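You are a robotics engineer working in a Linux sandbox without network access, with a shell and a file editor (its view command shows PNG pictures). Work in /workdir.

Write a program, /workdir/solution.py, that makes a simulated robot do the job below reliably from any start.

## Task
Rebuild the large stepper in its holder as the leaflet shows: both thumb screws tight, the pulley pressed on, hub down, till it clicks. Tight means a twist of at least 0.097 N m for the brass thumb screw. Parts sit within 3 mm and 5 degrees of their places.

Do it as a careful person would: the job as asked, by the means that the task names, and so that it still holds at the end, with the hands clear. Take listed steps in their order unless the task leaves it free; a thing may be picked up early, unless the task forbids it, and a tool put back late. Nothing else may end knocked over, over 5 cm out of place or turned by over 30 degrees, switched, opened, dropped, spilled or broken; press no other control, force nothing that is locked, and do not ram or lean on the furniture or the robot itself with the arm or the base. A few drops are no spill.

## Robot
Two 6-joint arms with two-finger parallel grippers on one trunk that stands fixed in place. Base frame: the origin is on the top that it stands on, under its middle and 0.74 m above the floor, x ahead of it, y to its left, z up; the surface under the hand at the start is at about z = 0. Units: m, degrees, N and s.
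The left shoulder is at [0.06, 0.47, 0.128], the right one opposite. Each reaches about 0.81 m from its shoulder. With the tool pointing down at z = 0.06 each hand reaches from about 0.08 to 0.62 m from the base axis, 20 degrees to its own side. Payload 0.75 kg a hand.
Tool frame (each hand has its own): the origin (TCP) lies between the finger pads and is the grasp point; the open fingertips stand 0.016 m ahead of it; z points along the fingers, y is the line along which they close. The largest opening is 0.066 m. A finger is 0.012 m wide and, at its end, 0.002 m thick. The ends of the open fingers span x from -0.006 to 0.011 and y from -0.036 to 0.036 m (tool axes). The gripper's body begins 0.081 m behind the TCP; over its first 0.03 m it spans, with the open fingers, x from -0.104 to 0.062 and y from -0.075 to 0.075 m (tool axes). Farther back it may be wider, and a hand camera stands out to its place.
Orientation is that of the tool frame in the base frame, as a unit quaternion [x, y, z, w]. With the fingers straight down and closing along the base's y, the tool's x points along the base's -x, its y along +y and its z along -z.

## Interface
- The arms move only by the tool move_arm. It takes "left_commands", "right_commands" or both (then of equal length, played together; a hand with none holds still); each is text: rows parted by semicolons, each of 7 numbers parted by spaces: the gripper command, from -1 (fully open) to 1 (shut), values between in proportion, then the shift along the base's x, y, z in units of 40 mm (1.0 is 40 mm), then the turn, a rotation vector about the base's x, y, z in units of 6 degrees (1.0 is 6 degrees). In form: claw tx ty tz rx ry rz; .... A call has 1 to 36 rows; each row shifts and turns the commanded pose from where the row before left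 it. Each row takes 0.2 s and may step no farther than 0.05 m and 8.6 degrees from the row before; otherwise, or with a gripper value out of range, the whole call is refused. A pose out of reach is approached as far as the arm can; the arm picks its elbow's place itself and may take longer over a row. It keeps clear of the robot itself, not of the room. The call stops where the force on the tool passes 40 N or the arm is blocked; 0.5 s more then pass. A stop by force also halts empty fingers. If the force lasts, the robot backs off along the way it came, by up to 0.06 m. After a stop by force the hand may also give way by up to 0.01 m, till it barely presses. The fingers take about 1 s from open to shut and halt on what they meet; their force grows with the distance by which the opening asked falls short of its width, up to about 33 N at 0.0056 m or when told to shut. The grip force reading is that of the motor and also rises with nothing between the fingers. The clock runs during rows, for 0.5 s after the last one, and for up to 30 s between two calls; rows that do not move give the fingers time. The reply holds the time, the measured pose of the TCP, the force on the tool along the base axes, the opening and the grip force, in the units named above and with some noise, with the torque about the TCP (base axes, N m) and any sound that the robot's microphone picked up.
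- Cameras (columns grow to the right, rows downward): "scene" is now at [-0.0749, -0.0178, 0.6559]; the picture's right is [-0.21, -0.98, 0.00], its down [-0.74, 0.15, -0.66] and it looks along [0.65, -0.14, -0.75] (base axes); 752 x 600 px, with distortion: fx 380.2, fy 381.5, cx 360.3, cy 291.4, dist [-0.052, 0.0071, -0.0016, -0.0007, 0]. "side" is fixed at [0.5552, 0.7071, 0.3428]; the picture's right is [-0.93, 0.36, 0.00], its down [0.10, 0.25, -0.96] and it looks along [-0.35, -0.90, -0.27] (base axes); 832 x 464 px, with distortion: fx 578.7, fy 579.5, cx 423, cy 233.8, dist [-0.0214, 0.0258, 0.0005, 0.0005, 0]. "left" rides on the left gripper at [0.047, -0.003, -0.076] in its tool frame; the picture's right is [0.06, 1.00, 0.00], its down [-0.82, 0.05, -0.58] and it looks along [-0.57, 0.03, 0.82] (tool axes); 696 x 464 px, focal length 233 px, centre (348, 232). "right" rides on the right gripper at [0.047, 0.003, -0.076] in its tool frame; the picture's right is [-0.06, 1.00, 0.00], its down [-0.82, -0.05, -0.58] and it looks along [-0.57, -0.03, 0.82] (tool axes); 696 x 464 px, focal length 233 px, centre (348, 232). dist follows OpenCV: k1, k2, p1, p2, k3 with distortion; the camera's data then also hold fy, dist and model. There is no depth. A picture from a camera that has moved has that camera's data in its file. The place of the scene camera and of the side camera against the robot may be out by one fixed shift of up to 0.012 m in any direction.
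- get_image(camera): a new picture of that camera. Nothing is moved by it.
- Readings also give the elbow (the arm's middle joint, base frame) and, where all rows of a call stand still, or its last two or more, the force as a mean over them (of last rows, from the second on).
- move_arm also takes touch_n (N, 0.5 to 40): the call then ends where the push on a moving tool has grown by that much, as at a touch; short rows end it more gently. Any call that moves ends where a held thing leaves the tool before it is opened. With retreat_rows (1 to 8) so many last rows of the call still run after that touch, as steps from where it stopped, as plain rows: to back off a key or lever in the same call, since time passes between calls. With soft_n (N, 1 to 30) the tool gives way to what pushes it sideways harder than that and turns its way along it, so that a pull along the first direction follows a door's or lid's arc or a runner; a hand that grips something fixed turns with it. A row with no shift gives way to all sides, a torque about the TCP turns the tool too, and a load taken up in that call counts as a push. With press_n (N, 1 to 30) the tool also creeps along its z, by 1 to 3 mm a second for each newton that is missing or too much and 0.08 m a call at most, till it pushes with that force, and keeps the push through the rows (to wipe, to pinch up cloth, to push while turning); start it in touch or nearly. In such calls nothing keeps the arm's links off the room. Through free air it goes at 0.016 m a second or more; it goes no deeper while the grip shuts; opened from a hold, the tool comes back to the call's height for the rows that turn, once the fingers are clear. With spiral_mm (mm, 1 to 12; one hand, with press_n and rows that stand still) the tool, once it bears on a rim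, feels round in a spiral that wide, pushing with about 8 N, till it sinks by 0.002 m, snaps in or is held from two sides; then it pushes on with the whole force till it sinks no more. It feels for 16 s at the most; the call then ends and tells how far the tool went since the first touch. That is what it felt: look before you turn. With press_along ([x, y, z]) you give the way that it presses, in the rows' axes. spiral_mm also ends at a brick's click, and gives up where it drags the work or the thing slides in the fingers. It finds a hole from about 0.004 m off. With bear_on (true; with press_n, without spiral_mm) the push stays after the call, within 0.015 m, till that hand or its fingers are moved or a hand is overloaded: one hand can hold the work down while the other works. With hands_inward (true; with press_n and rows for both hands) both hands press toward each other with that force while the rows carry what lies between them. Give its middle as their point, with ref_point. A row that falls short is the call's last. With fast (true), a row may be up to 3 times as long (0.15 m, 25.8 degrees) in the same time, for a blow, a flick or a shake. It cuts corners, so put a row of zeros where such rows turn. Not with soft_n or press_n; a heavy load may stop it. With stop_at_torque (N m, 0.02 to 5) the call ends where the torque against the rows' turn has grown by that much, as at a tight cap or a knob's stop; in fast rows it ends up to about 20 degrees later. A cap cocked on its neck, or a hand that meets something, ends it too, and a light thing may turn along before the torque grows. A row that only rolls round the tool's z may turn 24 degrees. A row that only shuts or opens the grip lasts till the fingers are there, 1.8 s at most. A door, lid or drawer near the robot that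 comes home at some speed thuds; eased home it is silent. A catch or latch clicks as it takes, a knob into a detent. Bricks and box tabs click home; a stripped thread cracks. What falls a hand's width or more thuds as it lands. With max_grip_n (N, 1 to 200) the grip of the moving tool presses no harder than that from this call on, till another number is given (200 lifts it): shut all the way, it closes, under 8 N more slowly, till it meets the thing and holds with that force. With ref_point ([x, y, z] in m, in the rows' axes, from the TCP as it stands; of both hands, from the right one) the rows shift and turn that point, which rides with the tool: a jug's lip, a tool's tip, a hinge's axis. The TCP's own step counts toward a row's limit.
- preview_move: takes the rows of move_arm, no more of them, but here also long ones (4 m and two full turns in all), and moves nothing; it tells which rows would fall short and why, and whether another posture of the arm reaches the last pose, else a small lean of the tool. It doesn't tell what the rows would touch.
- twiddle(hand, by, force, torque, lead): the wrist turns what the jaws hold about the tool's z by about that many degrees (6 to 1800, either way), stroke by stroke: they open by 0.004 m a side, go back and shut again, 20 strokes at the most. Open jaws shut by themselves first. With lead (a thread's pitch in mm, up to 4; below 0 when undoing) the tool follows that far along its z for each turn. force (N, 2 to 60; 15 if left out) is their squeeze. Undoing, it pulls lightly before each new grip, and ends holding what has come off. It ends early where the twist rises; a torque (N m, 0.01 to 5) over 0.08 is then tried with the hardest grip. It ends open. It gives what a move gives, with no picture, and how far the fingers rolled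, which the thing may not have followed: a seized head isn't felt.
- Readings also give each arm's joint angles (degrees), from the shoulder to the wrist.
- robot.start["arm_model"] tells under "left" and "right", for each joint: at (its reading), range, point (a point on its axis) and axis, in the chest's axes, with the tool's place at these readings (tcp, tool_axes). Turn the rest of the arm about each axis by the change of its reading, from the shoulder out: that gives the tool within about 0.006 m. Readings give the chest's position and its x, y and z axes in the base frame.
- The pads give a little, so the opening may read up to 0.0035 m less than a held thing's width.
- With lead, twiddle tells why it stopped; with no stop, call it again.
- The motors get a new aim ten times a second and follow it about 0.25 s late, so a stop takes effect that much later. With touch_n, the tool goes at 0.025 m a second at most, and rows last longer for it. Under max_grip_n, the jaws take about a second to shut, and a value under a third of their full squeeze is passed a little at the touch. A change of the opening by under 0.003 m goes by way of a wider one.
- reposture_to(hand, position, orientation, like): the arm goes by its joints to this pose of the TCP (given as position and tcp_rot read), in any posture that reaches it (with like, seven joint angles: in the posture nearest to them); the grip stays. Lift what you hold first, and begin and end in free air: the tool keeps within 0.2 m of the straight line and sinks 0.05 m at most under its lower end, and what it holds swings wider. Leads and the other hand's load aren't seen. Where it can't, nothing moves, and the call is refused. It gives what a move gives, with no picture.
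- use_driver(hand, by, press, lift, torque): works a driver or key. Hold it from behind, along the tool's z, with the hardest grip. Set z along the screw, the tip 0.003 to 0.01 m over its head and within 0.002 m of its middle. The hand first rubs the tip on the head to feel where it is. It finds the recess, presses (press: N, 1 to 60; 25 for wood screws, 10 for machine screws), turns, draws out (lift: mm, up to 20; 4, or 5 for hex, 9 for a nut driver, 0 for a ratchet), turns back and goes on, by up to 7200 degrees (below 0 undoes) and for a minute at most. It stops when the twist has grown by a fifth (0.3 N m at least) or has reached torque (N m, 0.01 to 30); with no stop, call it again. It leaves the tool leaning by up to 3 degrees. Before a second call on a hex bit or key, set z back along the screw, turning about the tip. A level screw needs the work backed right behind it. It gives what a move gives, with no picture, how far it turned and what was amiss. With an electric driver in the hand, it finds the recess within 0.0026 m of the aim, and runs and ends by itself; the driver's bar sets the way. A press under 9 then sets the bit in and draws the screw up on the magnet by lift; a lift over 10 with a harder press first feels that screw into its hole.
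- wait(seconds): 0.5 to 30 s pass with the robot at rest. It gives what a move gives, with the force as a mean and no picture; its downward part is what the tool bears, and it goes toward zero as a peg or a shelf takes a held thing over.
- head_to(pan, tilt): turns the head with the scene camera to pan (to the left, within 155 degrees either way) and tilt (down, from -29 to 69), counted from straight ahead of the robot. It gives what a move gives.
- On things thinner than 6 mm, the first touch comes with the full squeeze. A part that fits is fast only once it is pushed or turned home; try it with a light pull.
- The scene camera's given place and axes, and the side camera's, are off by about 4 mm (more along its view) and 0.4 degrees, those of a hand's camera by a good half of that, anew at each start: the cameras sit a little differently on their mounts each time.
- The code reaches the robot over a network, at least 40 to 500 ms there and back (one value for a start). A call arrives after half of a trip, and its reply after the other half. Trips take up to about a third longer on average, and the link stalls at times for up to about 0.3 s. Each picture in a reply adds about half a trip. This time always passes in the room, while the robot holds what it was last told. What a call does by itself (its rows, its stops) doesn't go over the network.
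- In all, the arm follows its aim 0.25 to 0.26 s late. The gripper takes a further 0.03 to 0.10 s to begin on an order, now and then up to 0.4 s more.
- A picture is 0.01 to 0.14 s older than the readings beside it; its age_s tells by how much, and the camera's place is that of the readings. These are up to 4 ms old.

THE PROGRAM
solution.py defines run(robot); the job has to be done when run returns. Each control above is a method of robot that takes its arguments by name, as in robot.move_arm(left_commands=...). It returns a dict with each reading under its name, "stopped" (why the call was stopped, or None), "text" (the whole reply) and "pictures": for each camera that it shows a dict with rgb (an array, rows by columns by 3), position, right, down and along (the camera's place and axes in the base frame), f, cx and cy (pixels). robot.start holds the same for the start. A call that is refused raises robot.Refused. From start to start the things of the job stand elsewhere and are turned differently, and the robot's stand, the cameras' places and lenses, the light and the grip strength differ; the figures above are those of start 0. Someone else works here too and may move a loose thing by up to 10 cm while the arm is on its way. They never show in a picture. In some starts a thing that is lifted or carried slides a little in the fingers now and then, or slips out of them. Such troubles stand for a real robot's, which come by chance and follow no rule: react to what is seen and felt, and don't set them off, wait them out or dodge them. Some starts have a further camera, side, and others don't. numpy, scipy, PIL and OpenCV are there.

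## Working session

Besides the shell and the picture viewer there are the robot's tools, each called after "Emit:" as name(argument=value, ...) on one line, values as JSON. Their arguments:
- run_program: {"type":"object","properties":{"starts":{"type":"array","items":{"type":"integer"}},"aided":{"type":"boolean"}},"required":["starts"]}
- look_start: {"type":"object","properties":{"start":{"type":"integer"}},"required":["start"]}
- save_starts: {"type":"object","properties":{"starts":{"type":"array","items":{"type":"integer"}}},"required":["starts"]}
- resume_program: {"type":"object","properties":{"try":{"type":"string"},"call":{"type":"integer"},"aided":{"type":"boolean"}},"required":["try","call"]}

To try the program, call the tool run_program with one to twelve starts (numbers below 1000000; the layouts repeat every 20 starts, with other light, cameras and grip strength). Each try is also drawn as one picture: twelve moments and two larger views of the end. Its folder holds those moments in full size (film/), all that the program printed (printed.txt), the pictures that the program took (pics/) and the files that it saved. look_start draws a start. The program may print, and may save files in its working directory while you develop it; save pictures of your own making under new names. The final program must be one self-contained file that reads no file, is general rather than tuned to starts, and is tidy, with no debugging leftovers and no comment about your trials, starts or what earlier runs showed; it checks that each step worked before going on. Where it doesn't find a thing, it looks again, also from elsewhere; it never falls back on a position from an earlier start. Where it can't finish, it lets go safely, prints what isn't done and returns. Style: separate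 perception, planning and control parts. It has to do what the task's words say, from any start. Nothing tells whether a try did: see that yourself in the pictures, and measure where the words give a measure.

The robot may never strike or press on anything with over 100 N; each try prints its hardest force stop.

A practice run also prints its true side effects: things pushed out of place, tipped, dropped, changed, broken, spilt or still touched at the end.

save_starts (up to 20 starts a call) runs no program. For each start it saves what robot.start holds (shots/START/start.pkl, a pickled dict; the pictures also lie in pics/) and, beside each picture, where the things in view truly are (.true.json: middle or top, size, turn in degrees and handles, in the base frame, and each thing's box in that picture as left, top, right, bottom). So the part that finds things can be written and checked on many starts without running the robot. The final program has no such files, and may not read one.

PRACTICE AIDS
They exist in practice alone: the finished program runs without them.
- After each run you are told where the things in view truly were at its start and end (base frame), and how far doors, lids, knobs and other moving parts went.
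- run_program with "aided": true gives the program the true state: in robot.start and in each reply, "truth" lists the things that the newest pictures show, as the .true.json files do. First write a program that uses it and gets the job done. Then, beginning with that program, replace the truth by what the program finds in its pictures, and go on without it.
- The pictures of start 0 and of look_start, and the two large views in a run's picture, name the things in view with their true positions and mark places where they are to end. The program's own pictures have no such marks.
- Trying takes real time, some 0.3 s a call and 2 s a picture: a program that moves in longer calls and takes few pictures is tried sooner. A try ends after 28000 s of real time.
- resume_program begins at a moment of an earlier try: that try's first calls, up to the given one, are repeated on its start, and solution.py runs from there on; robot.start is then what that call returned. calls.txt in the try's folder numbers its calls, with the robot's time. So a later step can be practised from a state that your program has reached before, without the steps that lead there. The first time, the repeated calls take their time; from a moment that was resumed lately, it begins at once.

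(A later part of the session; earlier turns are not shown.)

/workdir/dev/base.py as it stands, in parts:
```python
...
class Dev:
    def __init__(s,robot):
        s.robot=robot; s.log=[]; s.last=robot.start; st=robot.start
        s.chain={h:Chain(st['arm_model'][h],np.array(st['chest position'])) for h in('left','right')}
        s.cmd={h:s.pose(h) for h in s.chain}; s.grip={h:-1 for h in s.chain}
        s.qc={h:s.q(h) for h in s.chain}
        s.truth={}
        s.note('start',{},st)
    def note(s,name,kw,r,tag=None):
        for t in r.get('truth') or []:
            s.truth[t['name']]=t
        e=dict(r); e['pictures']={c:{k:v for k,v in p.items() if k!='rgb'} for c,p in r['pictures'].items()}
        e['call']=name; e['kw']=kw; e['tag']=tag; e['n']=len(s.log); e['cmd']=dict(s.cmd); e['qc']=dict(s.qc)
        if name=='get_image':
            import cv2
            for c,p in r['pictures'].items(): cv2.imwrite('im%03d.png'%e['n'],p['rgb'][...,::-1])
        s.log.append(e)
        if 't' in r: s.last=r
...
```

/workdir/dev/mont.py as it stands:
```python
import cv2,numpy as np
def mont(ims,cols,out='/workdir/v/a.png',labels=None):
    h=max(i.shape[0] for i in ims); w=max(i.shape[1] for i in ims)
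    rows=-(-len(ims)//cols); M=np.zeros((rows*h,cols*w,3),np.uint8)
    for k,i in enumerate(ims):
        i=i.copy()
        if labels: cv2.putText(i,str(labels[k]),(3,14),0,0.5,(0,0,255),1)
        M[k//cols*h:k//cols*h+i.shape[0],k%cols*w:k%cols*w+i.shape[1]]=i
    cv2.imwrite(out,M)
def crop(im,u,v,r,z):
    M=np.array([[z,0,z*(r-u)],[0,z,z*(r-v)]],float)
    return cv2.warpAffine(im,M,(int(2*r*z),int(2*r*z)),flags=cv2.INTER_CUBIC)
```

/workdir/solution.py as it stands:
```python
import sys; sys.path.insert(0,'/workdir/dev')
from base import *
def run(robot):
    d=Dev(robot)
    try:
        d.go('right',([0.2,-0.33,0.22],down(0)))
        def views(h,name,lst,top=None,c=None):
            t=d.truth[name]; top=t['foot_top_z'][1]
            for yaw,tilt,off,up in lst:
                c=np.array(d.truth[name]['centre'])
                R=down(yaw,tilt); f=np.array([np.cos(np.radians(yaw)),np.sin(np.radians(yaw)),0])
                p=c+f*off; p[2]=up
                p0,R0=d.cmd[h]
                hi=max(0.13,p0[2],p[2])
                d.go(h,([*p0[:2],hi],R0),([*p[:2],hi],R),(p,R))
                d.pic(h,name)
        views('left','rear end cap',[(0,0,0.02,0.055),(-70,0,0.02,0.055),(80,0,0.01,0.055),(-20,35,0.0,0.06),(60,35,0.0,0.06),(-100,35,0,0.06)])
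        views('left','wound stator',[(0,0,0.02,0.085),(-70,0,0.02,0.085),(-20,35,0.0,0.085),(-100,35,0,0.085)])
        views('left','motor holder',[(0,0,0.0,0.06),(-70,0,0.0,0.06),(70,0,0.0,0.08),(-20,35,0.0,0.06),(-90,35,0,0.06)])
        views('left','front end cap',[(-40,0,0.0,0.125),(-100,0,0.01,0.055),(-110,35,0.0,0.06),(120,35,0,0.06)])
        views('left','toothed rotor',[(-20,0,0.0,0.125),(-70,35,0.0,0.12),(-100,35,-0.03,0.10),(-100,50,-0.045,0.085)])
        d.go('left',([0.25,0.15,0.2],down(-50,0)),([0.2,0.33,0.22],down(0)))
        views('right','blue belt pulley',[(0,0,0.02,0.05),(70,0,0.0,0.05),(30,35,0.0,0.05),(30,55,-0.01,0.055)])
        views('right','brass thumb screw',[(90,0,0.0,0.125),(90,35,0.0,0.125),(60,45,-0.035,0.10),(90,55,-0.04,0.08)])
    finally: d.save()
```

View /workdir/v/a.png

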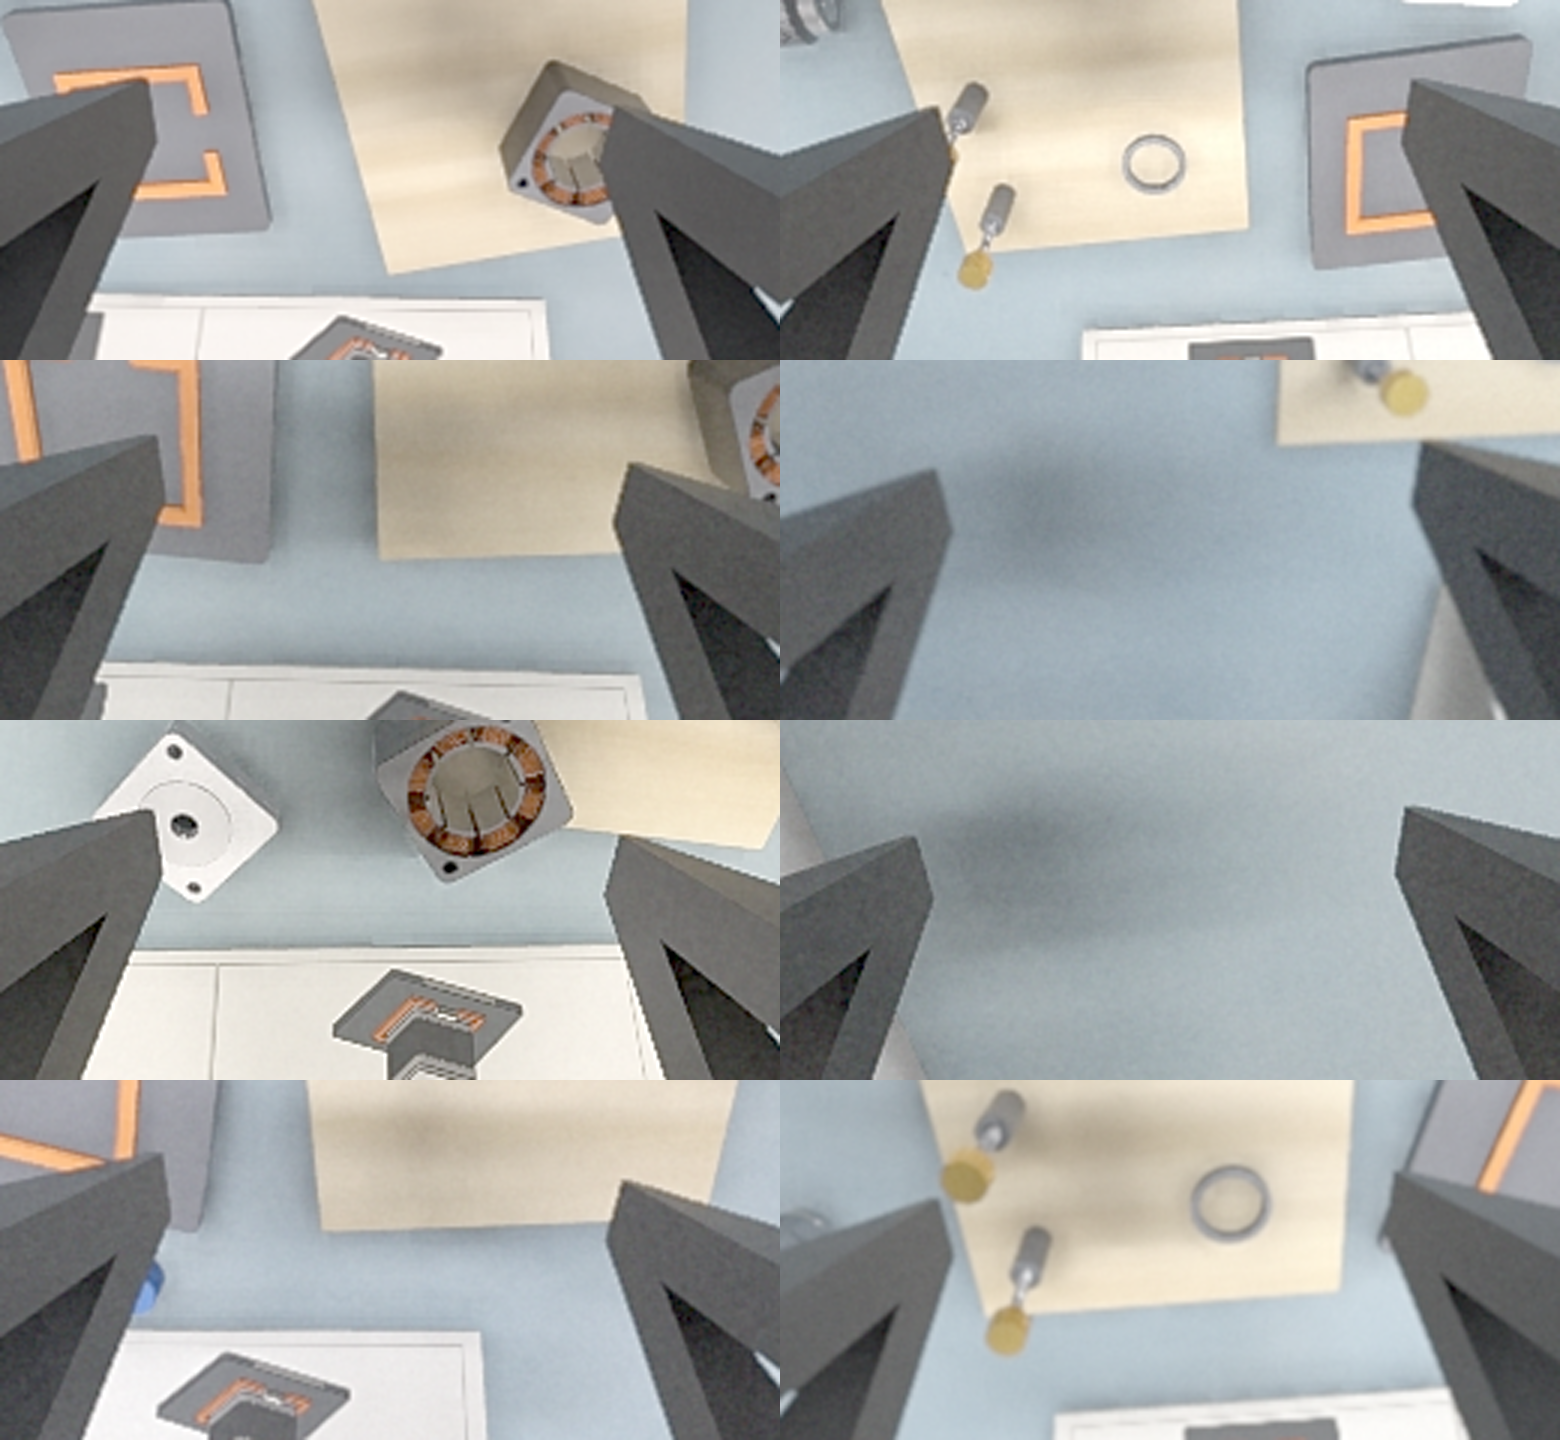

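```bash
cd /workdir; mkdir -p src; cat > src/a_geometry.py <<'EOF'
import itertools
from dataclasses import dataclass, field

import cv2
import numpy as np
from scipy.spatial import ConvexHull, cKDTree
from scipy.spatial.transform import Rotation

# =============================================================================
# Geometry. A pose is a 4x4 matrix; a twist is (shift in m, turn in rad).
# =============================================================================
MM = 1e-3
DEG = np.pi / 180
X, Y, Z = np.eye(3)


def pose(at=(0, 0, 0), axes=None):
    T = np.eye(4)
    T[:3, 3] = at
    if axes is not None:
        T[:3, :3] = axes
    return T


def turn(vector):
    """The pose that turns about the origin by a rotation vector."""
    return pose(axes=cv2.Rodrigues(np.asarray(vector, float))[0])


def inverse(T):
    return pose(-T[:3, :3].T @ T[:3, 3], T[:3, :3].T)


def carry(T, points):
    return np.asarray(points) @ T[:3, :3].T + T[:3, 3]


def rotation_vector(R):
    return Rotation.from_matrix(R[:3, :3]).as_rotvec()


def from_twist(twist):
    return pose(twist[:3]) @ turn(twist[3:])


def to_twist(T):
    return np.r_[T[:3, 3], rotation_vector(T)]


def cross_matrix(v):
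    return np.array([[0, -v[2], v[1]], [v[2], 0, -v[0]], [-v[1], v[0], 0]])


def adjoint(T):
    """Maps a twist given in the frame T to the same twist in T's parent frame."""
    R = T[:3, :3]
    return np.block([[R, cross_matrix(T[:3, 3]) @ R], [np.zeros((3, 3)), R]])


def spread(shift_mm, turn_deg):
    """Covariance of a twist, from standard deviations (one number or three each)."""
    return np.diag(np.r_[np.ones(3) * shift_mm * MM, np.ones(3) * turn_deg * DEG] ** 2)


def unit(v):
    return np.asarray(v) / max(np.linalg.norm(v), 1e-12)


def angle_between(a, b):
    return np.arccos(np.clip(unit(a) @ unit(b), -1, 1))


def swing(a, b):
    """The shortest turn that takes direction a to direction b."""
    return turn(unit(np.cross(a, b)) * angle_between(a, b))


def yaw_of(T):
    return np.arctan2(T[1, 0] - T[0, 1], T[0, 0] + T[1, 1])


def tilt_of(T):
    return angle_between(T[:3, 2], Z)


def wrap(angle, period=2 * np.pi):
    return (angle + period / 2) % period - period / 2


def standing(x, y, z, yaw=0.0):
    return pose((x, y, z)) @ turn(Z * yaw)


def blend(A, B, share):
    """The pose that share of the straight way from A to B."""
    spin = turn(rotation_vector(B @ inverse(A)) * share)
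    return pose(A[:3, 3] + share * (B[:3, 3] - A[:3, 3]), (spin @ A)[:3, :3])
EOF
cat > src/b_shapes.py <<'EOF'


# =============================================================================
# Shapes of the things. Sizes are written in mm; z is a part's axis, from its foot.
# =============================================================================
def circle(radius, centre=(0, 0), count=40):
    """An outline: points, counter-clockwise, and their outward normals."""
    a = (np.arange(count) + 0.5) * 2 * np.pi / count
    normals = np.c_[np.cos(a), np.sin(a)]
    return normals * radius + centre, normals


def rectangle(width, depth, corner=0.0, centre=(0, 0), count=14):
    points, normals = [], []
    half = np.array([width, depth]) / 2 - corner
    for side in range(4):
        normal = np.round([np.cos(side * np.pi / 2), np.sin(side * np.pi / 2)])
        along = np.array([-normal[1], normal[0]])
        for s in (np.arange(count) + 0.5) * 2 / count - 1:
            points.append((normal + along * s) * half + normal * corner)
            normals.append(normal)
        for a in np.array([15, 45, 75] if corner else []) * DEG:
            outward = normal * np.cos(a) + along * np.sin(a)
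            points.append((normal + along) * half + outward * corner)
            normals.append(outward)
    return np.array(points) + centre, np.array(normals)


@dataclass
class Edges:
    """Points on the edges that a camera should see, in a shape's frame."""
    points: np.ndarray
    tangents: np.ndarray
    outward: np.ndarray     # for the rim of a dark hole the way out of it, else zero
    weights: np.ndarray
    curve: np.ndarray       # which edge each point belongs to

    def __getitem__(self, keep):
        return Edges(*(values[keep] for values in vars(self).values()))


class Shape:
    """A rigid thing as upright prisms, with the edges that show in pictures."""

    def __init__(self):
        self.curves, self.walls, self.blocks, self.skin = [], [], [], []

    def line(self, start, end, count=12, weight=1.0):
        start, end = np.array(start) * MM, np.array(end) * MM
        points = start + np.outer((np.arange(count) + 0.5) / count, end - start)
        self.curves.append((points, np.tile(unit(end - start), (count, 1)), 0 * points, np.full(count, weight)))

    def rim(self, outline, z, weight=1.0, dark=False):
        points, normals = outline
        zero = np.zeros(len(points))
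        self.curves.append((np.c_[points, zero + z] * MM, np.c_[-normals[:, 1], normals[:, 0], zero],
                            np.c_[normals, zero] * dark, zero + weight))

    def block(self, outline, low, high):
        """A convex prism that hides what is behind it."""
        points, normals = outline
        faces = np.unique(np.round(normals[::max(1, len(normals) // 16)], 3), axis=0)
        faces = np.vstack([np.c_[faces, np.zeros(len(faces))], Z, -Z])
        corners = np.vstack([np.c_[points, np.full(len(points), z)] for z in (low, high)]) * MM
        self.blocks.append(np.c_[faces, (corners @ faces.T).max(axis=0)])
        self.skin.append(corners)

    def prism(self, outline, low, high, top=1.0, foot=1.0, wall=1.0):
        """A block with its upper rim, lower rim and sides as edges of the given weights."""
        self.block(outline, low, high)
        for z, weight in ((high, top), (low, foot)):
            if weight:
                self.rim(outline, z, weight)
        if wall:
            count = int(np.clip((high - low) / 2, 3, 16))
            heights = low + (high - low) * (np.arange(count) + 0.5) / count
            self.walls.append((outline[0] * MM, outline[1], heights * MM, wall))

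    def edges(self, eye):
        """All edges as seen from the point eye, the outlines of round sides included."""
        curves = list(self.curves)
        for points, normals, heights, weight in self.walls:
            facing = ((eye[:2] - points) * normals).sum(axis=1)
            following = np.roll(facing, -1)
            for side in (facing > 0) & (following <= 0), (facing <= 0) & (following > 0):
                i = int(np.argmax(side))
                share = facing[i] / (facing[i] - following[i]) if side[i] else 0.0
                foot = points[i] + share * (points[(i + 1) % len(points)] - points[i])
                line = np.c_[np.tile(foot, (len(heights), 1)), heights]
                curves.append((line, np.tile(Z, (len(heights), 1)), 0 * line, np.full(len(heights), weight * side[i])))
        numbers = np.repeat(np.arange(len(curves)), [len(c[0]) for c in curves])
        return Edges(*(np.concatenate(column) for column in zip(*curves)), numbers)

    def hides(self, points, eye, margin):
        """Which points lie behind the shape, grown by margin, as seen from eye."""
        hidden = np.zeros(len(points), bool)
        for planes in self.blocks:
            near = planes[:, :3] @ eye - planes[:, 3] - margin
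            far = points @ planes[:, :3].T - planes[:, 3] - margin
            crossing = near / np.where(np.abs(near - far) < 1e-12, 1e-12, near - far)
            enter = np.where(near > 0, np.where(far < 0, crossing, 2.0), 0.0).max(axis=1)
            leave = np.where((near <= 0) & (far > 0), crossing, 1.0).min(axis=1)
            hidden |= enter < leave
        return hidden
EOF
cat > src/d_edges.py <<'EOF'


# =============================================================================
# Perception, part 1: fitting a shape's edges to a picture
# =============================================================================
class View:
    """A picture as a pinhole camera would take it. `place` is the camera's pose as given."""

    def __init__(self, picture):
        rgb = np.asarray(picture["rgb"])
        self.focal = float(picture["f"])
        self.centre = np.array([picture["cx"], picture["cy"]], float) - 0.5
        if picture.get("dist") is not None:
            rgb = self._undistorted(rgb, picture)
        axes = np.array([picture["right"], picture["down"], picture["along"]]).T
        self.place = pose(picture["position"], Rotation.from_matrix(axes).as_matrix())
        self.rgb = rgb.astype(np.float32)
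        grey = self.rgb.mean(axis=2)
        red, green, blue = np.moveaxis(self.rgb, 2, 0)
        colour = [cv2.GaussianBlur(c, (0, 0), 0.9) for c in ((red - blue) * 0.9, (green - (red + blue) / 2) * 0.9)]
        self.tones = np.dstack([cv2.GaussianBlur(grey, (0, 0), 0.6), *colour])
        grain = np.median(np.abs(cv2.Sobel(self.tones[..., 0], cv2.CV_32F, 1, 0) / 8))
        self.faint = 1.2 + 2.0 * grain      # the slope of an edge that counts for half
        self.size = np.array(grey.shape[::-1])

    def _undistorted(self, rgb, picture):
        given = np.array([[self.focal, 0, self.centre[0]], [0, picture.get("fy", self.focal), self.centre[1]], [0, 0, 1]])
        wanted = given.copy()
        wanted[1, 1] = self.focal
        maps = cv2.initUndistortRectifyMap(given, np.array(picture["dist"], float), None, wanted,
                                           rgb.shape[1::-1], cv2.CV_32FC1)
        return cv2.remap(rgb, *maps, cv2.INTER_CUBIC, borderMode=cv2.BORDER_REPLICATE)

    def project(self, points):
        """Pixels of points given in the camera's frame."""
        points = np.asarray(points)
        return points[..., :2] / np.maximum(points[..., 2:], 1e-3) * self.focal + self.centre

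    def ray(self, pixel):
        return unit(np.r_[(np.asarray(pixel) - self.centre) / self.focal, 1])

    def holds(self, pixels, border=3):
        return ((pixels > border) & (pixels < self.size - 1 - border)).all(axis=-1)

    def sample(self, image, pixels):
        pixels = pixels.astype(np.float32)
        return cv2.remap(image, pixels[..., 0], pixels[..., 1], cv2.INTER_LINEAR, borderMode=cv2.BORDER_REPLICATE)


@dataclass
class Trace:
    """The visible edges of a shape, drawn into a picture."""
    edges: Edges
    pixels: np.ndarray
    normals: np.ndarray     # across the edge, in the picture
    motion: np.ndarray      # pixels moved per twist of the shape, N x 2 x 6
    weights: np.ndarray
    dark: np.ndarray        # true where the picture must get brighter along the normal
    index: np.ndarray


def trace(view, shape, T, screens=()):
    """Draws a shape with pose T in the camera's frame; screens are (shape, pose, margin) that may hide it."""
    eye = inverse(T)[:3, 3]
    edges = shape.edges(eye)
    points = carry(T, edges.points)
    keep = (edges.weights > 0) & (points[:, 2] > 0.02) & view.holds(view.project(points))
    keep[keep] = ~shape.hides(edges.points[keep], eye, -0.25 * MM)
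    for screen, place, margin in screens:
        back = inverse(place)
        keep[keep] = ~screen.hides(carry(back, points[keep]), back[:3, 3], margin)
    edges, points = edges[keep], points[keep]
    lens = np.zeros((len(points), 2, 3))
    lens[:, 0, 0] = lens[:, 1, 1] = 1
    lens[:, :, 2] = -points[:, :2] / points[:, 2:]
    lens = lens * (view.focal / points[:, 2, None, None]) @ T[:3, :3]
    along = np.einsum("nij,nj->ni", lens, edges.tangents)
    stretch = np.linalg.norm(along, axis=1) + 1e-9
    normals = np.c_[along[:, 1], -along[:, 0]] / stretch[:, None]
    side = (np.einsum("nij,nj->ni", lens, edges.outward) * normals).sum(axis=1)
    normals[side < 0] *= -1
    motion = np.concatenate([lens, np.cross(edges.points[:, None], lens)], axis=2)
    pixels = view.project(points)
    weights = edges.weights * np.clip(2.5 * stretch * points[:, 2] / view.focal, 0, 1)
    return Trace(edges, pixels, normals, motion, weights * distinctness(pixels, normals, edges.curve),
                 side != 0, np.flatnonzero(keep))


def distinctness(pixels, normals, curve):
    """Lowers the weight of points that crowd each other or lie next to another, parallel edge."""
    result = np.ones(len(pixels))
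    if len(pixels) < 2:
        return result
    i, j = cKDTree(pixels).query_pairs(6.0, output_type="ndarray").T
    gap = pixels[j] - pixels[i]
    rival = ((curve[i] != curve[j]) & (np.abs((normals[i] * normals[j]).sum(axis=1)) > 0.9)
             & (np.abs((gap * normals[i]).sum(axis=1)) < 2.2))
    result[np.r_[i[rival], j[rival]]] = 0.25
    crowd = np.clip(1 - np.linalg.norm(gap, axis=1) / 3, 0, 1) * (curve[i] == curve[j])
    return result / (1 + np.bincount(np.r_[i, j], np.r_[crowd, crowd], len(pixels)))


def edge_candidates(view, drawn, reach, count=4):
    """The strongest steps of tone across each edge point: their offsets (px) and how sure each is."""
    offsets = np.arange(-reach - 1.0, reach + 1.01, 0.5)
    across = drawn.pixels[:, None] + offsets[None, :, None] * drawn.normals[:, None]
    sideways = drawn.normals[:, None, ::-1] * [1, -1]
    profile = sum(view.sample(view.tones, across + s * sideways) for s in (-1.0, 0.0, 1.0)) / 3
    slope = profile[:, 2:] - profile[:, :-2]
    strength = np.linalg.norm(slope, axis=2)
    strength[drawn.dark] = np.maximum(slope[drawn.dark, :, 0], 0)
    before, here, after = strength[:, :-2], strength[:, 1:-1], strength[:, 2:]
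    peak = (here > before) & (here >= after)
    found = offsets[2:-2] + 0.25 * (after - before) / np.maximum(2 * here - before - after, 1e-6) * peak
    sure = peak * here ** 2 / (here ** 2 + view.faint ** 2)
    sure *= np.sqrt(here / np.maximum(here.max(axis=1, keepdims=True), 1e-6))
    best = np.argsort(-sure, axis=1)[:, :count]
    return np.take_along_axis(found, best, 1), np.take_along_axis(sure, best, 1)


@dataclass
class Fit:
    """A shape's pose in the camera's frame, and how well the picture bears it out."""
    T: np.ndarray
    covariance: np.ndarray      # of a twist in the shape's frame, the prior included
    information: np.ndarray     # the picture's part alone
    support: float              # the share of the visible edges that the picture shows
    visible: float              # the weight of the visible edges
    surprise: float             # distance from the prior, in standard deviations
    pull: np.ndarray = field(default=None, repr=False)      # information times the picture's own offset from T


EDGE_NOISE = 0.8    # px; more than the scatter, since neighbouring points err alike


def fit_edges(view, shape, prior, covariance, start=None, screens=(), reaches=(8, 4, 2.5)):
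    """Refines a pose, from start, against the picture and a Gaussian prior."""
    T = prior if start is None else start
    stiffness = np.linalg.inv(covariance)
    information, pull, support, visible = np.zeros((6, 6)), np.zeros(6), 0.0, 0.0
    for reach in reaches:
        drawn = trace(view, shape, T, screens)
        if len(drawn.pixels) < 6:
            support = visible = 0.0
            break
        found, sure = edge_candidates(view, drawn, reach)
        J = np.einsum("ni,nij->nj", drawn.normals, drawn.motion)
        towards_prior = to_twist(inverse(T) @ prior)
        step = np.zeros(6)
        for width in np.geomspace(reach / 2, reach / 5, 7):
            closeness = sure * np.exp(-0.5 * ((found - (J @ step)[:, None]) / width) ** 2)
            share = closeness / (closeness.sum(axis=1, keepdims=True) + 0.25)
            weights = drawn.weights[:, None] * share / max(EDGE_NOISE, width) ** 2
            information = J.T @ (J * weights.sum(axis=1)[:, None])
            pull = J.T @ (weights * found).sum(axis=1)
            step = np.linalg.solve(information + stiffness, pull + stiffness @ towards_prior)
        T = T @ from_twist(step)
        pull = pull - information @ step
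        miss = found - (J @ step)[:, None]
        visible = drawn.weights.sum()
        support = drawn.weights @ (np.sqrt(sure) * np.exp(-0.5 * (miss / 0.7) ** 2)).max(axis=1) / visible
    offset = to_twist(inverse(prior) @ T)
    return Fit(T, np.linalg.inv(information + stiffness), information, support, visible,
               np.sqrt(offset @ stiffness @ offset), pull)


def slope_maps(view):
    """How sure an edge is at each pixel, for eight directions of its normal: any edge, and dark to bright."""
    if not hasattr(view, "slopes"):
        gx, gy = (cv2.Sobel(view.tones, cv2.CV_32F, *order) / 8 for order in ((1, 0), (0, 1)))
        xx, xy, yy = ((a * b).sum(axis=2) for a, b in ((gx, gx), (gx, gy), (gy, gy)))
        scale = xx + yy + np.float32(2 * view.faint) ** 2
        plain, rising = [], []
        for a in np.arange(8) * np.pi / 8:
            c, s = np.float32(np.cos(a)), np.float32(np.sin(a))
            power = c * c * xx + 2 * c * s * xy + s * s * yy
            plain.append(cv2.GaussianBlur((2 * power - xx - yy) / scale, (0, 0), 0.8))
            rising.append(cv2.GaussianBlur((c * gx[..., 0] + s * gy[..., 0]) / np.sqrt(scale), (0, 0), 0.8))
        view.slopes = np.stack(plain + rising)
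    return view.slopes


def search_shifts(view, shape, T, reach, screens=(), step_px=2.0):
    """Slides a shape across the line of sight by up to reach (m). Gives the best score and pose."""
    drawn = trace(view, shape, T, screens)
    if drawn.weights.sum() < 6:
        return 0.0, T
    chosen = np.flatnonzero(drawn.weights > 0.1)
    chosen = chosen[::len(chosen) // 160 + 1]
    sight = unit(T[:3, :3].T @ T[:3, 3])
    first = unit(np.cross(sight, Y if abs(sight[1]) < 0.9 else X))
    basis = np.array([first, np.cross(sight, first)])
    step = step_px * T[2, 3] / view.focal
    ticks = np.arange(-int(reach / step), int(reach / step) + 1) * step
    grid = np.stack(np.meshgrid(ticks, ticks), axis=-1).reshape(-1, 2)
    shifts = grid[np.linalg.norm(grid, axis=1) <= reach + 1e-9] @ basis
    spots = drawn.pixels[chosen, :, None] + drawn.motion[chosen, :, :3] @ shifts.T
    u, v = (np.clip(spots[:, k] + 0.5, 0, view.size[k] - 1).astype(np.int32) for k in (0, 1))
    direction = np.round(np.arctan2(*drawn.normals[chosen].T[::-1]) / (np.pi / 8)).astype(int) % 16
    dark = drawn.dark[chosen]
    values = slope_maps(view)[(direction % 8 + 8 * dark)[:, None], v, u]
    weights = drawn.weights[chosen]
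    scores = (weights * np.where(dark & (direction >= 8), -1, 1)) @ values / weights.sum()
    best = int(np.argmax(scores))
    return float(scores[best]), T @ pose(shifts[best])
EOF
cat > dev/shapefit.py <<'EOF'
import sys; sys.path.insert(0,'/workdir/dev')
import pickle
from mont import *
for f in ('a_geometry','b_shapes','d_edges'): exec(open(f'/workdir/src/{f}.py').read())
np.set_printoptions(precision=2,suppress=True,linewidth=200)
def holder(p):
    s=Shape(); s.prism(rectangle(130,110,p['c'],count=22),0,p['h'],foot=0.5,wall=0)
    o,i,g,H,h=p['o'],p['i'],p['g'],p['H'],p['h']; w=o-i; m=(o+i)/2
    for a,b,c in ((w,2*o,(m,0)),(w,2*o,(-m,0)),(2*o,w,(0,m)),(o-g,w,((o+g)/2,-m)),(o-g,w,(-(o+g)/2,-m))): s.block(rectangle(a,b,0,c,count=2),h,H)
    t=p['t']
    for z,pts,wt in ((H,[(g,-o),(o,-o),(o,o),(-o,o),(-o,-o),(-g,-o)],1),(h,[(g,-o),(o,-o),(o,o),(-o,o),(-o,-o),(-g,-o)],1),(h,[(g,-i),(i,-i),(i,i),(-i,i),(-i,-i),(-g,-i)],1),(H,[(g,-t),(t,-t),(t,t),(-t,t),(-t,-t),(-g,-t)],.5)):
        for k,(a,b) in enumerate(zip(pts,pts[1:])): s.line((*a,z),(*b,z),6 if k in(0,4) else 18,wt)
    for sx in(1,-1):
        for z in (h,H): s.line((sx*g,-i,z),(sx*g,-o,z),2,.5)
    return s
def holes(s,p,z):
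    for k in(1,-1): s.rim(circle(p['hr'],(k*p['hx'],k*p['hx']*p.get('_sg',1)),16),z,2,dark=True)
def rear(p):
    s=Shape(); s.prism(rectangle(56.4,56.4,p['c']),0,p['h'],foot=.5); holes(s,p,p['h'])
    s.block(circle(p['r1']),p['h'],p['h']+1)
    s.rim(circle(p['r1']),p['h'],.5); s.rim(circle(p['r2']),p['H'],.5); s.rim(circle(p['r3']),p['z3'],1)
    s.prism(rectangle(p['pw'],p['pd'],0,(0,-28.2-p['pd']/2),count=5),p['p0'],p['p1'],foot=.5,wall=0)
    return s
def stator(p):
    s=Shape(); s.prism(rectangle(56.4,56.4,p['c']),0,p['h'],foot=.7); holes(s,p,p['h'])
    s.rim(circle(p['r1']),p['h']); s.rim(circle(p['r2']),p['z2']+0,.5)
    return s
def front(p):
    s=Shape(); s.prism(rectangle(56.4,56.4,p['c']),p['z0'],p['h'],foot=.5); holes(s,p,p['h'])
    s.prism(circle(p['r1']),p['h'],p['H'],top=.7,foot=0,wall=0); s.rim(circle(p['r2'],count=20),p['H'],1,dark=True)
    return s
def rotor(p):
    s=Shape()
    for r,a,b in (('rb','_0','b1'),('R','R0','R1'),('rb','u0','u1'),('rc','u1','c1'),('rs','c1','_L')):
        s.prism(circle(p[r],count=32 if p[r]>6 else 12),p[a],p[b])
    return s
MODELS={'motor holder':(holder,dict(c=6,h=12,H=17,o=34,i=28.8,t=30,g=12),8.5),
 'rear end cap':(rear,dict(c=4,h=16,H=18.5,r1=24,r2=21,r3=12.5,z3=16,hr=3,hx=23.57,pw=18,pd=7,p0=5,p1=12),9.25),
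 'wound stator':(stator,dict(c=4,h=40,hr=3,hx=23.57,r1=24.5,r2=16.5,z2=37),20),
 'front end cap':(front,dict(c=4,z0=2.5,h=18.4,H=20,r1=19,r2=5,hr=3,hx=23.57),10),
 'toothed rotor':(rotor,dict(rb=12,_0=0,b1=7,R=16,R0=12,R1=42,u0=47,u1=54,rc=5,c1=65,rs=3.2,_L=85),42.5)}
def views(run,names=None):
    L=pickle.load(open(f'/workdir/runs/{run}/log.pkl','rb')); out=[]
    for e in L:
        if e['call']=='get_image' and (names is None or e['tag'] in names):
            c=dict(list(e['pictures'].values())[0]); c['rgb']=cv2.imread(f'/workdir/runs/{run}/im%03d.png'%e['n'])[...,::-1]
            v=View(c); v.e=e; out.append(v)
    return out
def truth_pose(t,zc):
    T=standing(*t['centre'],t['yaw']*DEG)@pose((0,0,-zc*MM))
    if t['name']=='rear end cap': T=T@pose((0,3.5*MM,0))
    return T
def draw(v,items,z=3,r=None):
    ds=[trace(v,s,T,sc) for s,T,sc in items]; px=np.vstack([d.pixels for d in ds]); c=(px.max(0)+px.min(0))/2
    if r is None: r=(px.max(0)-px.min(0)).max()/2+10; z=250/r
    im=crop((255*(v.rgb[...,::-1]/255)**0.7).astype(np.uint8),*c,r,z)
    for d in ds:
        for p,w in zip(d.pixels,d.weights): cv2.circle(im,tuple(((p-c+r)*z*16).astype(int)),14,(0,255,0) if w>.3 else (0,0,255),-1,cv2.LINE_AA,4)
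    return im
def refine(build,p,vs,Ts,its=5,fixed=(),screens=lambda v:()):
    keys=[k for k in p if k[0]!='_' and k not in fixed]; p0=dict(p)
    for it in range(its):
        s=build(p); n=len(keys); H=np.eye(n)*0.5; b=-0.5*np.array([p[k]-p0[k] for k in keys]); sup=[]
        ss=[build({**p,k:p[k]+0.01}) for k in keys]
        for i,v in enumerate(vs):
            f=fit_edges(v,s,Ts[i],spread(10,10),screens=screens(v),reaches=(5,3) if it<2 else (3,2.5)); Ts[i]=T=f.T; sup.append(f.support)
            d=trace(v,s,T,screens(v)); found,sure=edge_candidates(v,d,4); wd=1.5 if it<3 else .7
            cl=sure*np.exp(-.5*(found/wd)**2); sh=cl/(cl.sum(1,keepdims=True)+.25); w=d.weights*sh.sum(1); r=(sh*found).sum(1)/np.maximum(sh.sum(1),1e-9)
            J=np.einsum('ni,nij->nj',d.normals,d.motion); eye=inverse(T)[:3,3]
            A=np.array([(J[:,:3]*(q.edges(eye).points[d.index]-d.edges.points)).sum(1)/0.01 for q in ss]).T
            A[np.abs(A)>30]=0
            P=np.linalg.solve(J.T@(J*w[:,None])+np.eye(6)*1e2,(J*w[:,None]).T); A2=A-J@(P@A); r2=r-J@(P@r)
            H+=A2.T@(A2*w[:,None]); b+=A2.T@(w*r2)
        dx=np.linalg.solve(H,b)
        for k,x in zip(keys,dx): p[k]+=x
    print({k:round(float(x),2) for k,x in p.items()},np.array(sup))
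    return p
if __name__=='__main__':
    ims=[]
    for name in list(MODELS)[:4]:
        build,p,zc=MODELS[name]; vs=views('003_start17',[name]); Ts=[]
        for v in vs:
            t=[t for t in v.e['truth'] if t['name']==name][0]; T0=inverse(v.place)@truth_pose(t,zc)
            if name!='motor holder':
                sc={g:max((search_shifts(v,build({**p,'_sg':g}),T0@turn(Z*a*DEG),0.025) for a in(-4,0,4)),key=lambda x:x[0])[0] for g in(1,-1)}
                if v is vs[0]: p['_sg']=max(sc,key=sc.get)
            s=build(p); sc,T1=max((search_shifts(v,s,T0@turn(Z*a*DEG),0.025) for a in(-4,0,4)),key=lambda x:x[0])
            Ts.append(fit_edges(v,s,T0,spread(10,5),T1,reaches=(10,8,4,2.5)).T)
        print(name); p=refine(build,p,vs,Ts,10)
        ims+=[draw(v,[(build(p),T,())]) for v,T in list(zip(vs,Ts))[-3:]]
    mont(ims,4)
EOF
time python3 dev/shapefit.py
```

```text
motor holder
{'c': 4.84, 'h': 12.03, 'H': 16.97, 'o': 36.15, 'i': 29.38, 't': 30.27, 'g': 11.05} [0.7  0.62 0.73 0.58 0.82]
rear end cap
{'c': 5.34, 'h': 15.27, 'H': 17.86, 'r1': 23.53, 'r2': 20.98, 'r3': 12.5, 'z3': 16.0, 'hr': 2.84, 'hx': 21.56, 'pw': 18.22, 'pd': 6.99, 'p0': 3.62, 'p1': 9.4, '_sg': 1.0} [0.84 0.84 0.84 0.82 0.83 0.85]
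wound stator
{'c': 5.44, 'h': 39.43, 'hr': 3.62, 'hx': 23.21, 'r1': 24.97, 'r2': 16.5, 'z2': 37.0, '_sg': 1.0} [0.61 0.66 0.69 0.73]
front end capTraceback (most recent call last):
  File "/workdir/dev/shapefit.py", line 89, in <module>
    print(name); p=refine(build,p,vs,Ts,10)
                   ~~~~~~^^^^^^^^^^^^^^^^^^
  File "/workdir/dev/shapefit.py", line 70, in refine
    A=np.array([(J[:,:3]*(q.edges(eye).points[d.index]-d.edges.points)).sum(1)/0.01 for q in ss]).T
                          ~~~~~~~~~~~~~~~~~~~^^^^^^^^^
IndexError: index 242 is out of bounds for axis 0 with size 242

real	0m9.315s
user	0m7.243s
sys	0m0.688s
```

View /workdir/v/a.png

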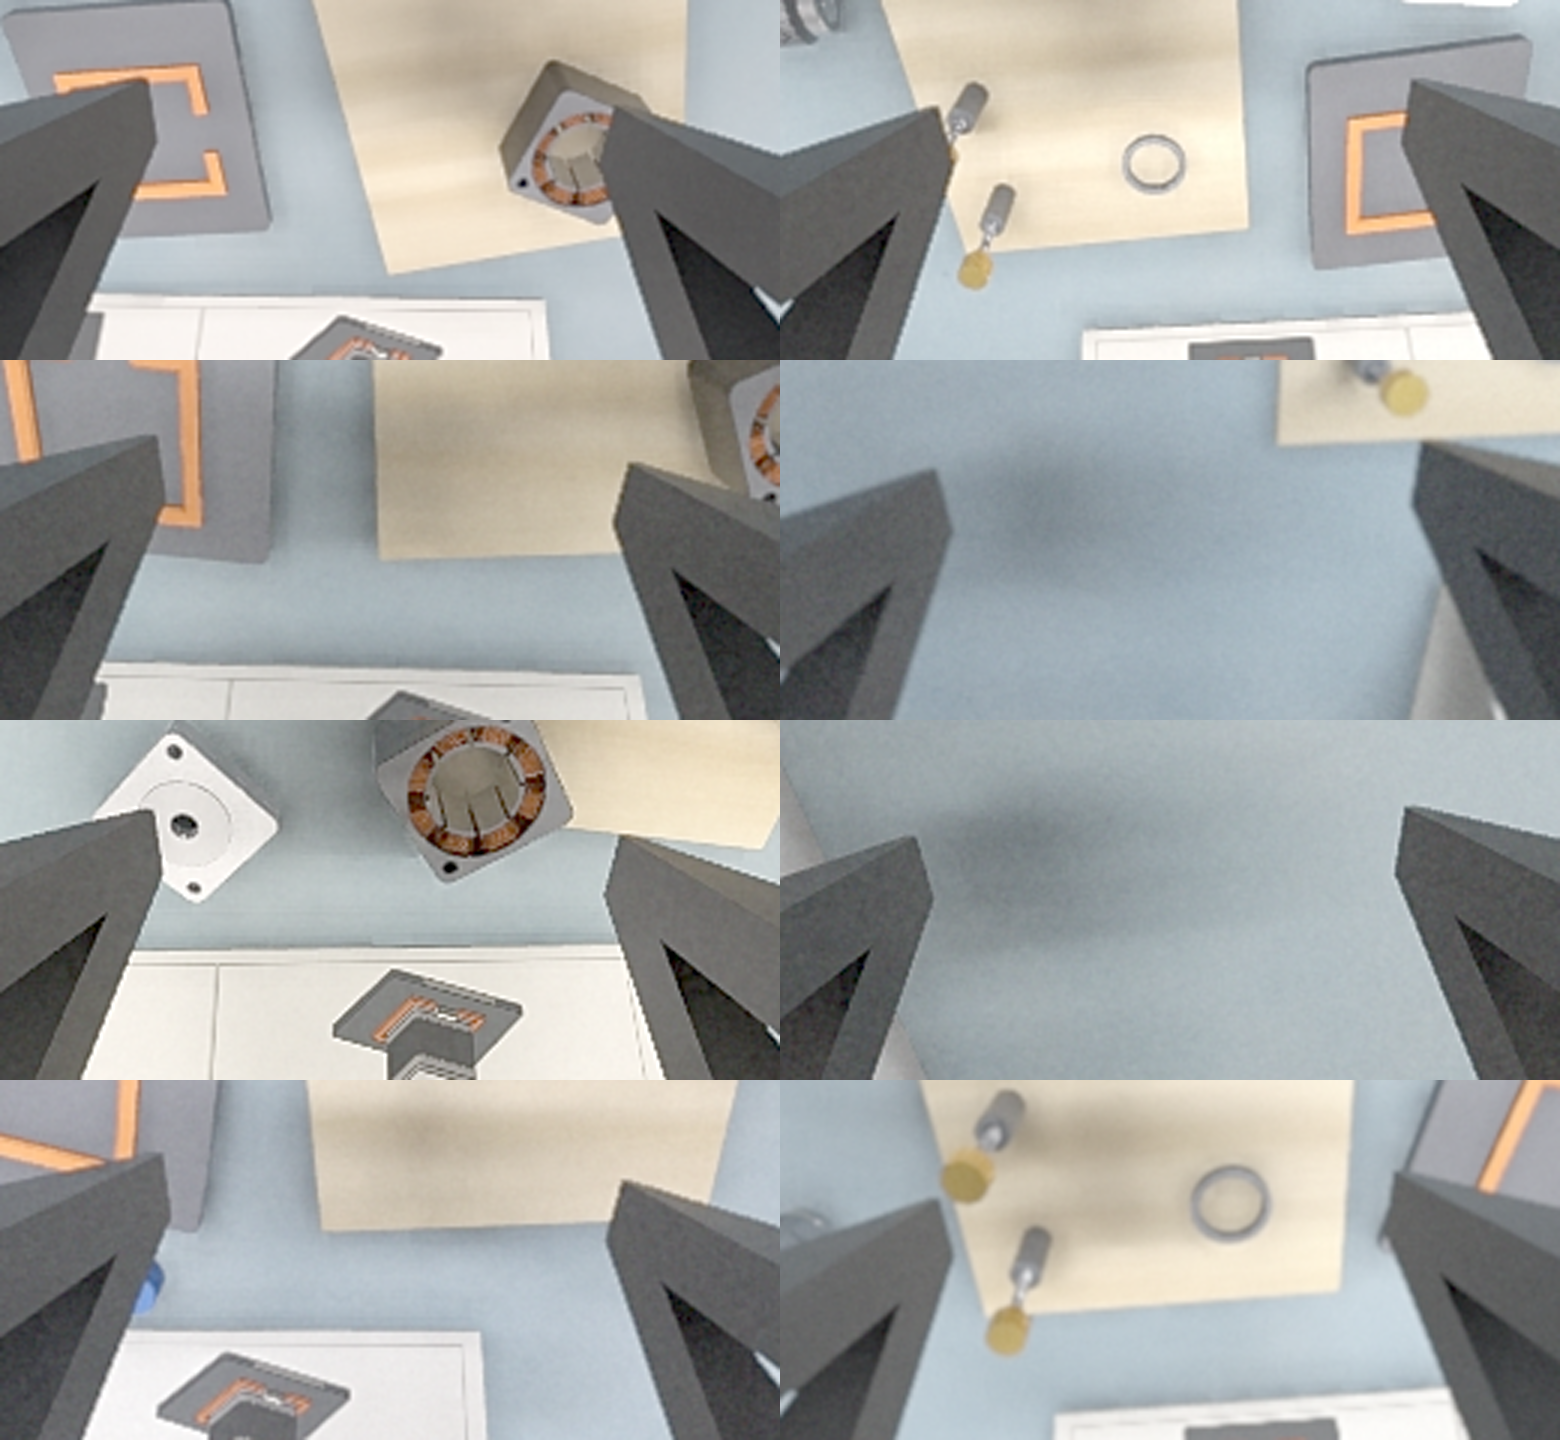

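```bash
cd /workdir; python3 - <<'EOF'
s=open('dev/shapefit.py').read()
s=s.replace("A=np.array([(J[:,:3]*(q.edges(eye).points[d.index]-d.edges.points)).sum(1)/0.01 for q in ss]).T","N=len(s.edges(eye).points); A=np.array([(J[:,:3]*(E[d.index]-d.edges.points)).sum(1)/0.01 if len(E)==N else 0*r for E in (q.edges(eye).points for q in ss)]).T")
s=s.replace("    s.block(circle(p['r1']),p['h'],p['h']+1)\n","").replace("s.rim(circle(p['r3']),p['z3'],1)","s.rim(circle(p['r3']),p['h'],1)").replace("; s.rim(circle(p['r2']),p['z2']+0,.5)","").replace("hx=23.57","hx=22").replace("h=16,H=18.5","h=15.5,H=18.1").replace("o=34,i=28.8","o=36,i=29").replace("h=18.4,H=20","h=18.3,H=20")
open('dev/shapefit.py','w').write(s)
EOF
time python3 dev/shapefit.py && python3 -c "
import cv2; i=cv2.imread('v/a.png'); cv2.imwrite('v/a.png',cv2.resize(i,None,fx=.8,fy=.8,interpolation=cv2.INTER_AREA))"
```

```text
motor holder
{'c': 4.91, 'h': 12.0, 'H': 17.0, 'o': 36.19, 'i': 29.42, 't': 30.26, 'g': 11.09} [0.7  0.62 0.72 0.82 0.83]
rear end cap
{'c': 5.39, 'h': 15.18, 'H': 17.96, 'r1': 24.46, 'r2': 20.97, 'r3': 13.34, 'z3': 16.0, 'hr': 2.84, 'hx': 21.53, 'pw': 18.21, 'pd': 6.95, 'p0': 3.59, 'p1': 9.38, '_sg': 1.0} [0.75 0.82 0.8  0.8  0.8  0.82]
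wound stator
{'c': 5.42, 'h': 39.43, 'hr': 2.78, 'hx': 21.59, 'r1': 24.98, 'r2': 16.5, 'z2': 37.0, '_sg': 1.0} [0.86 0.82 0.85 0.85]
front end cap
{'c': 5.02, 'z0': 2.52, 'h': 18.23, 'H': 20.04, 'r1': 19.0, 'r2': 5.47, 'hr': 2.76, 'hx': 21.55, '_sg': 1.0} [0.89 0.85 0.84 0.78]
real	0m9.125s
user	0m8.243s
sys	0m0.641s
```

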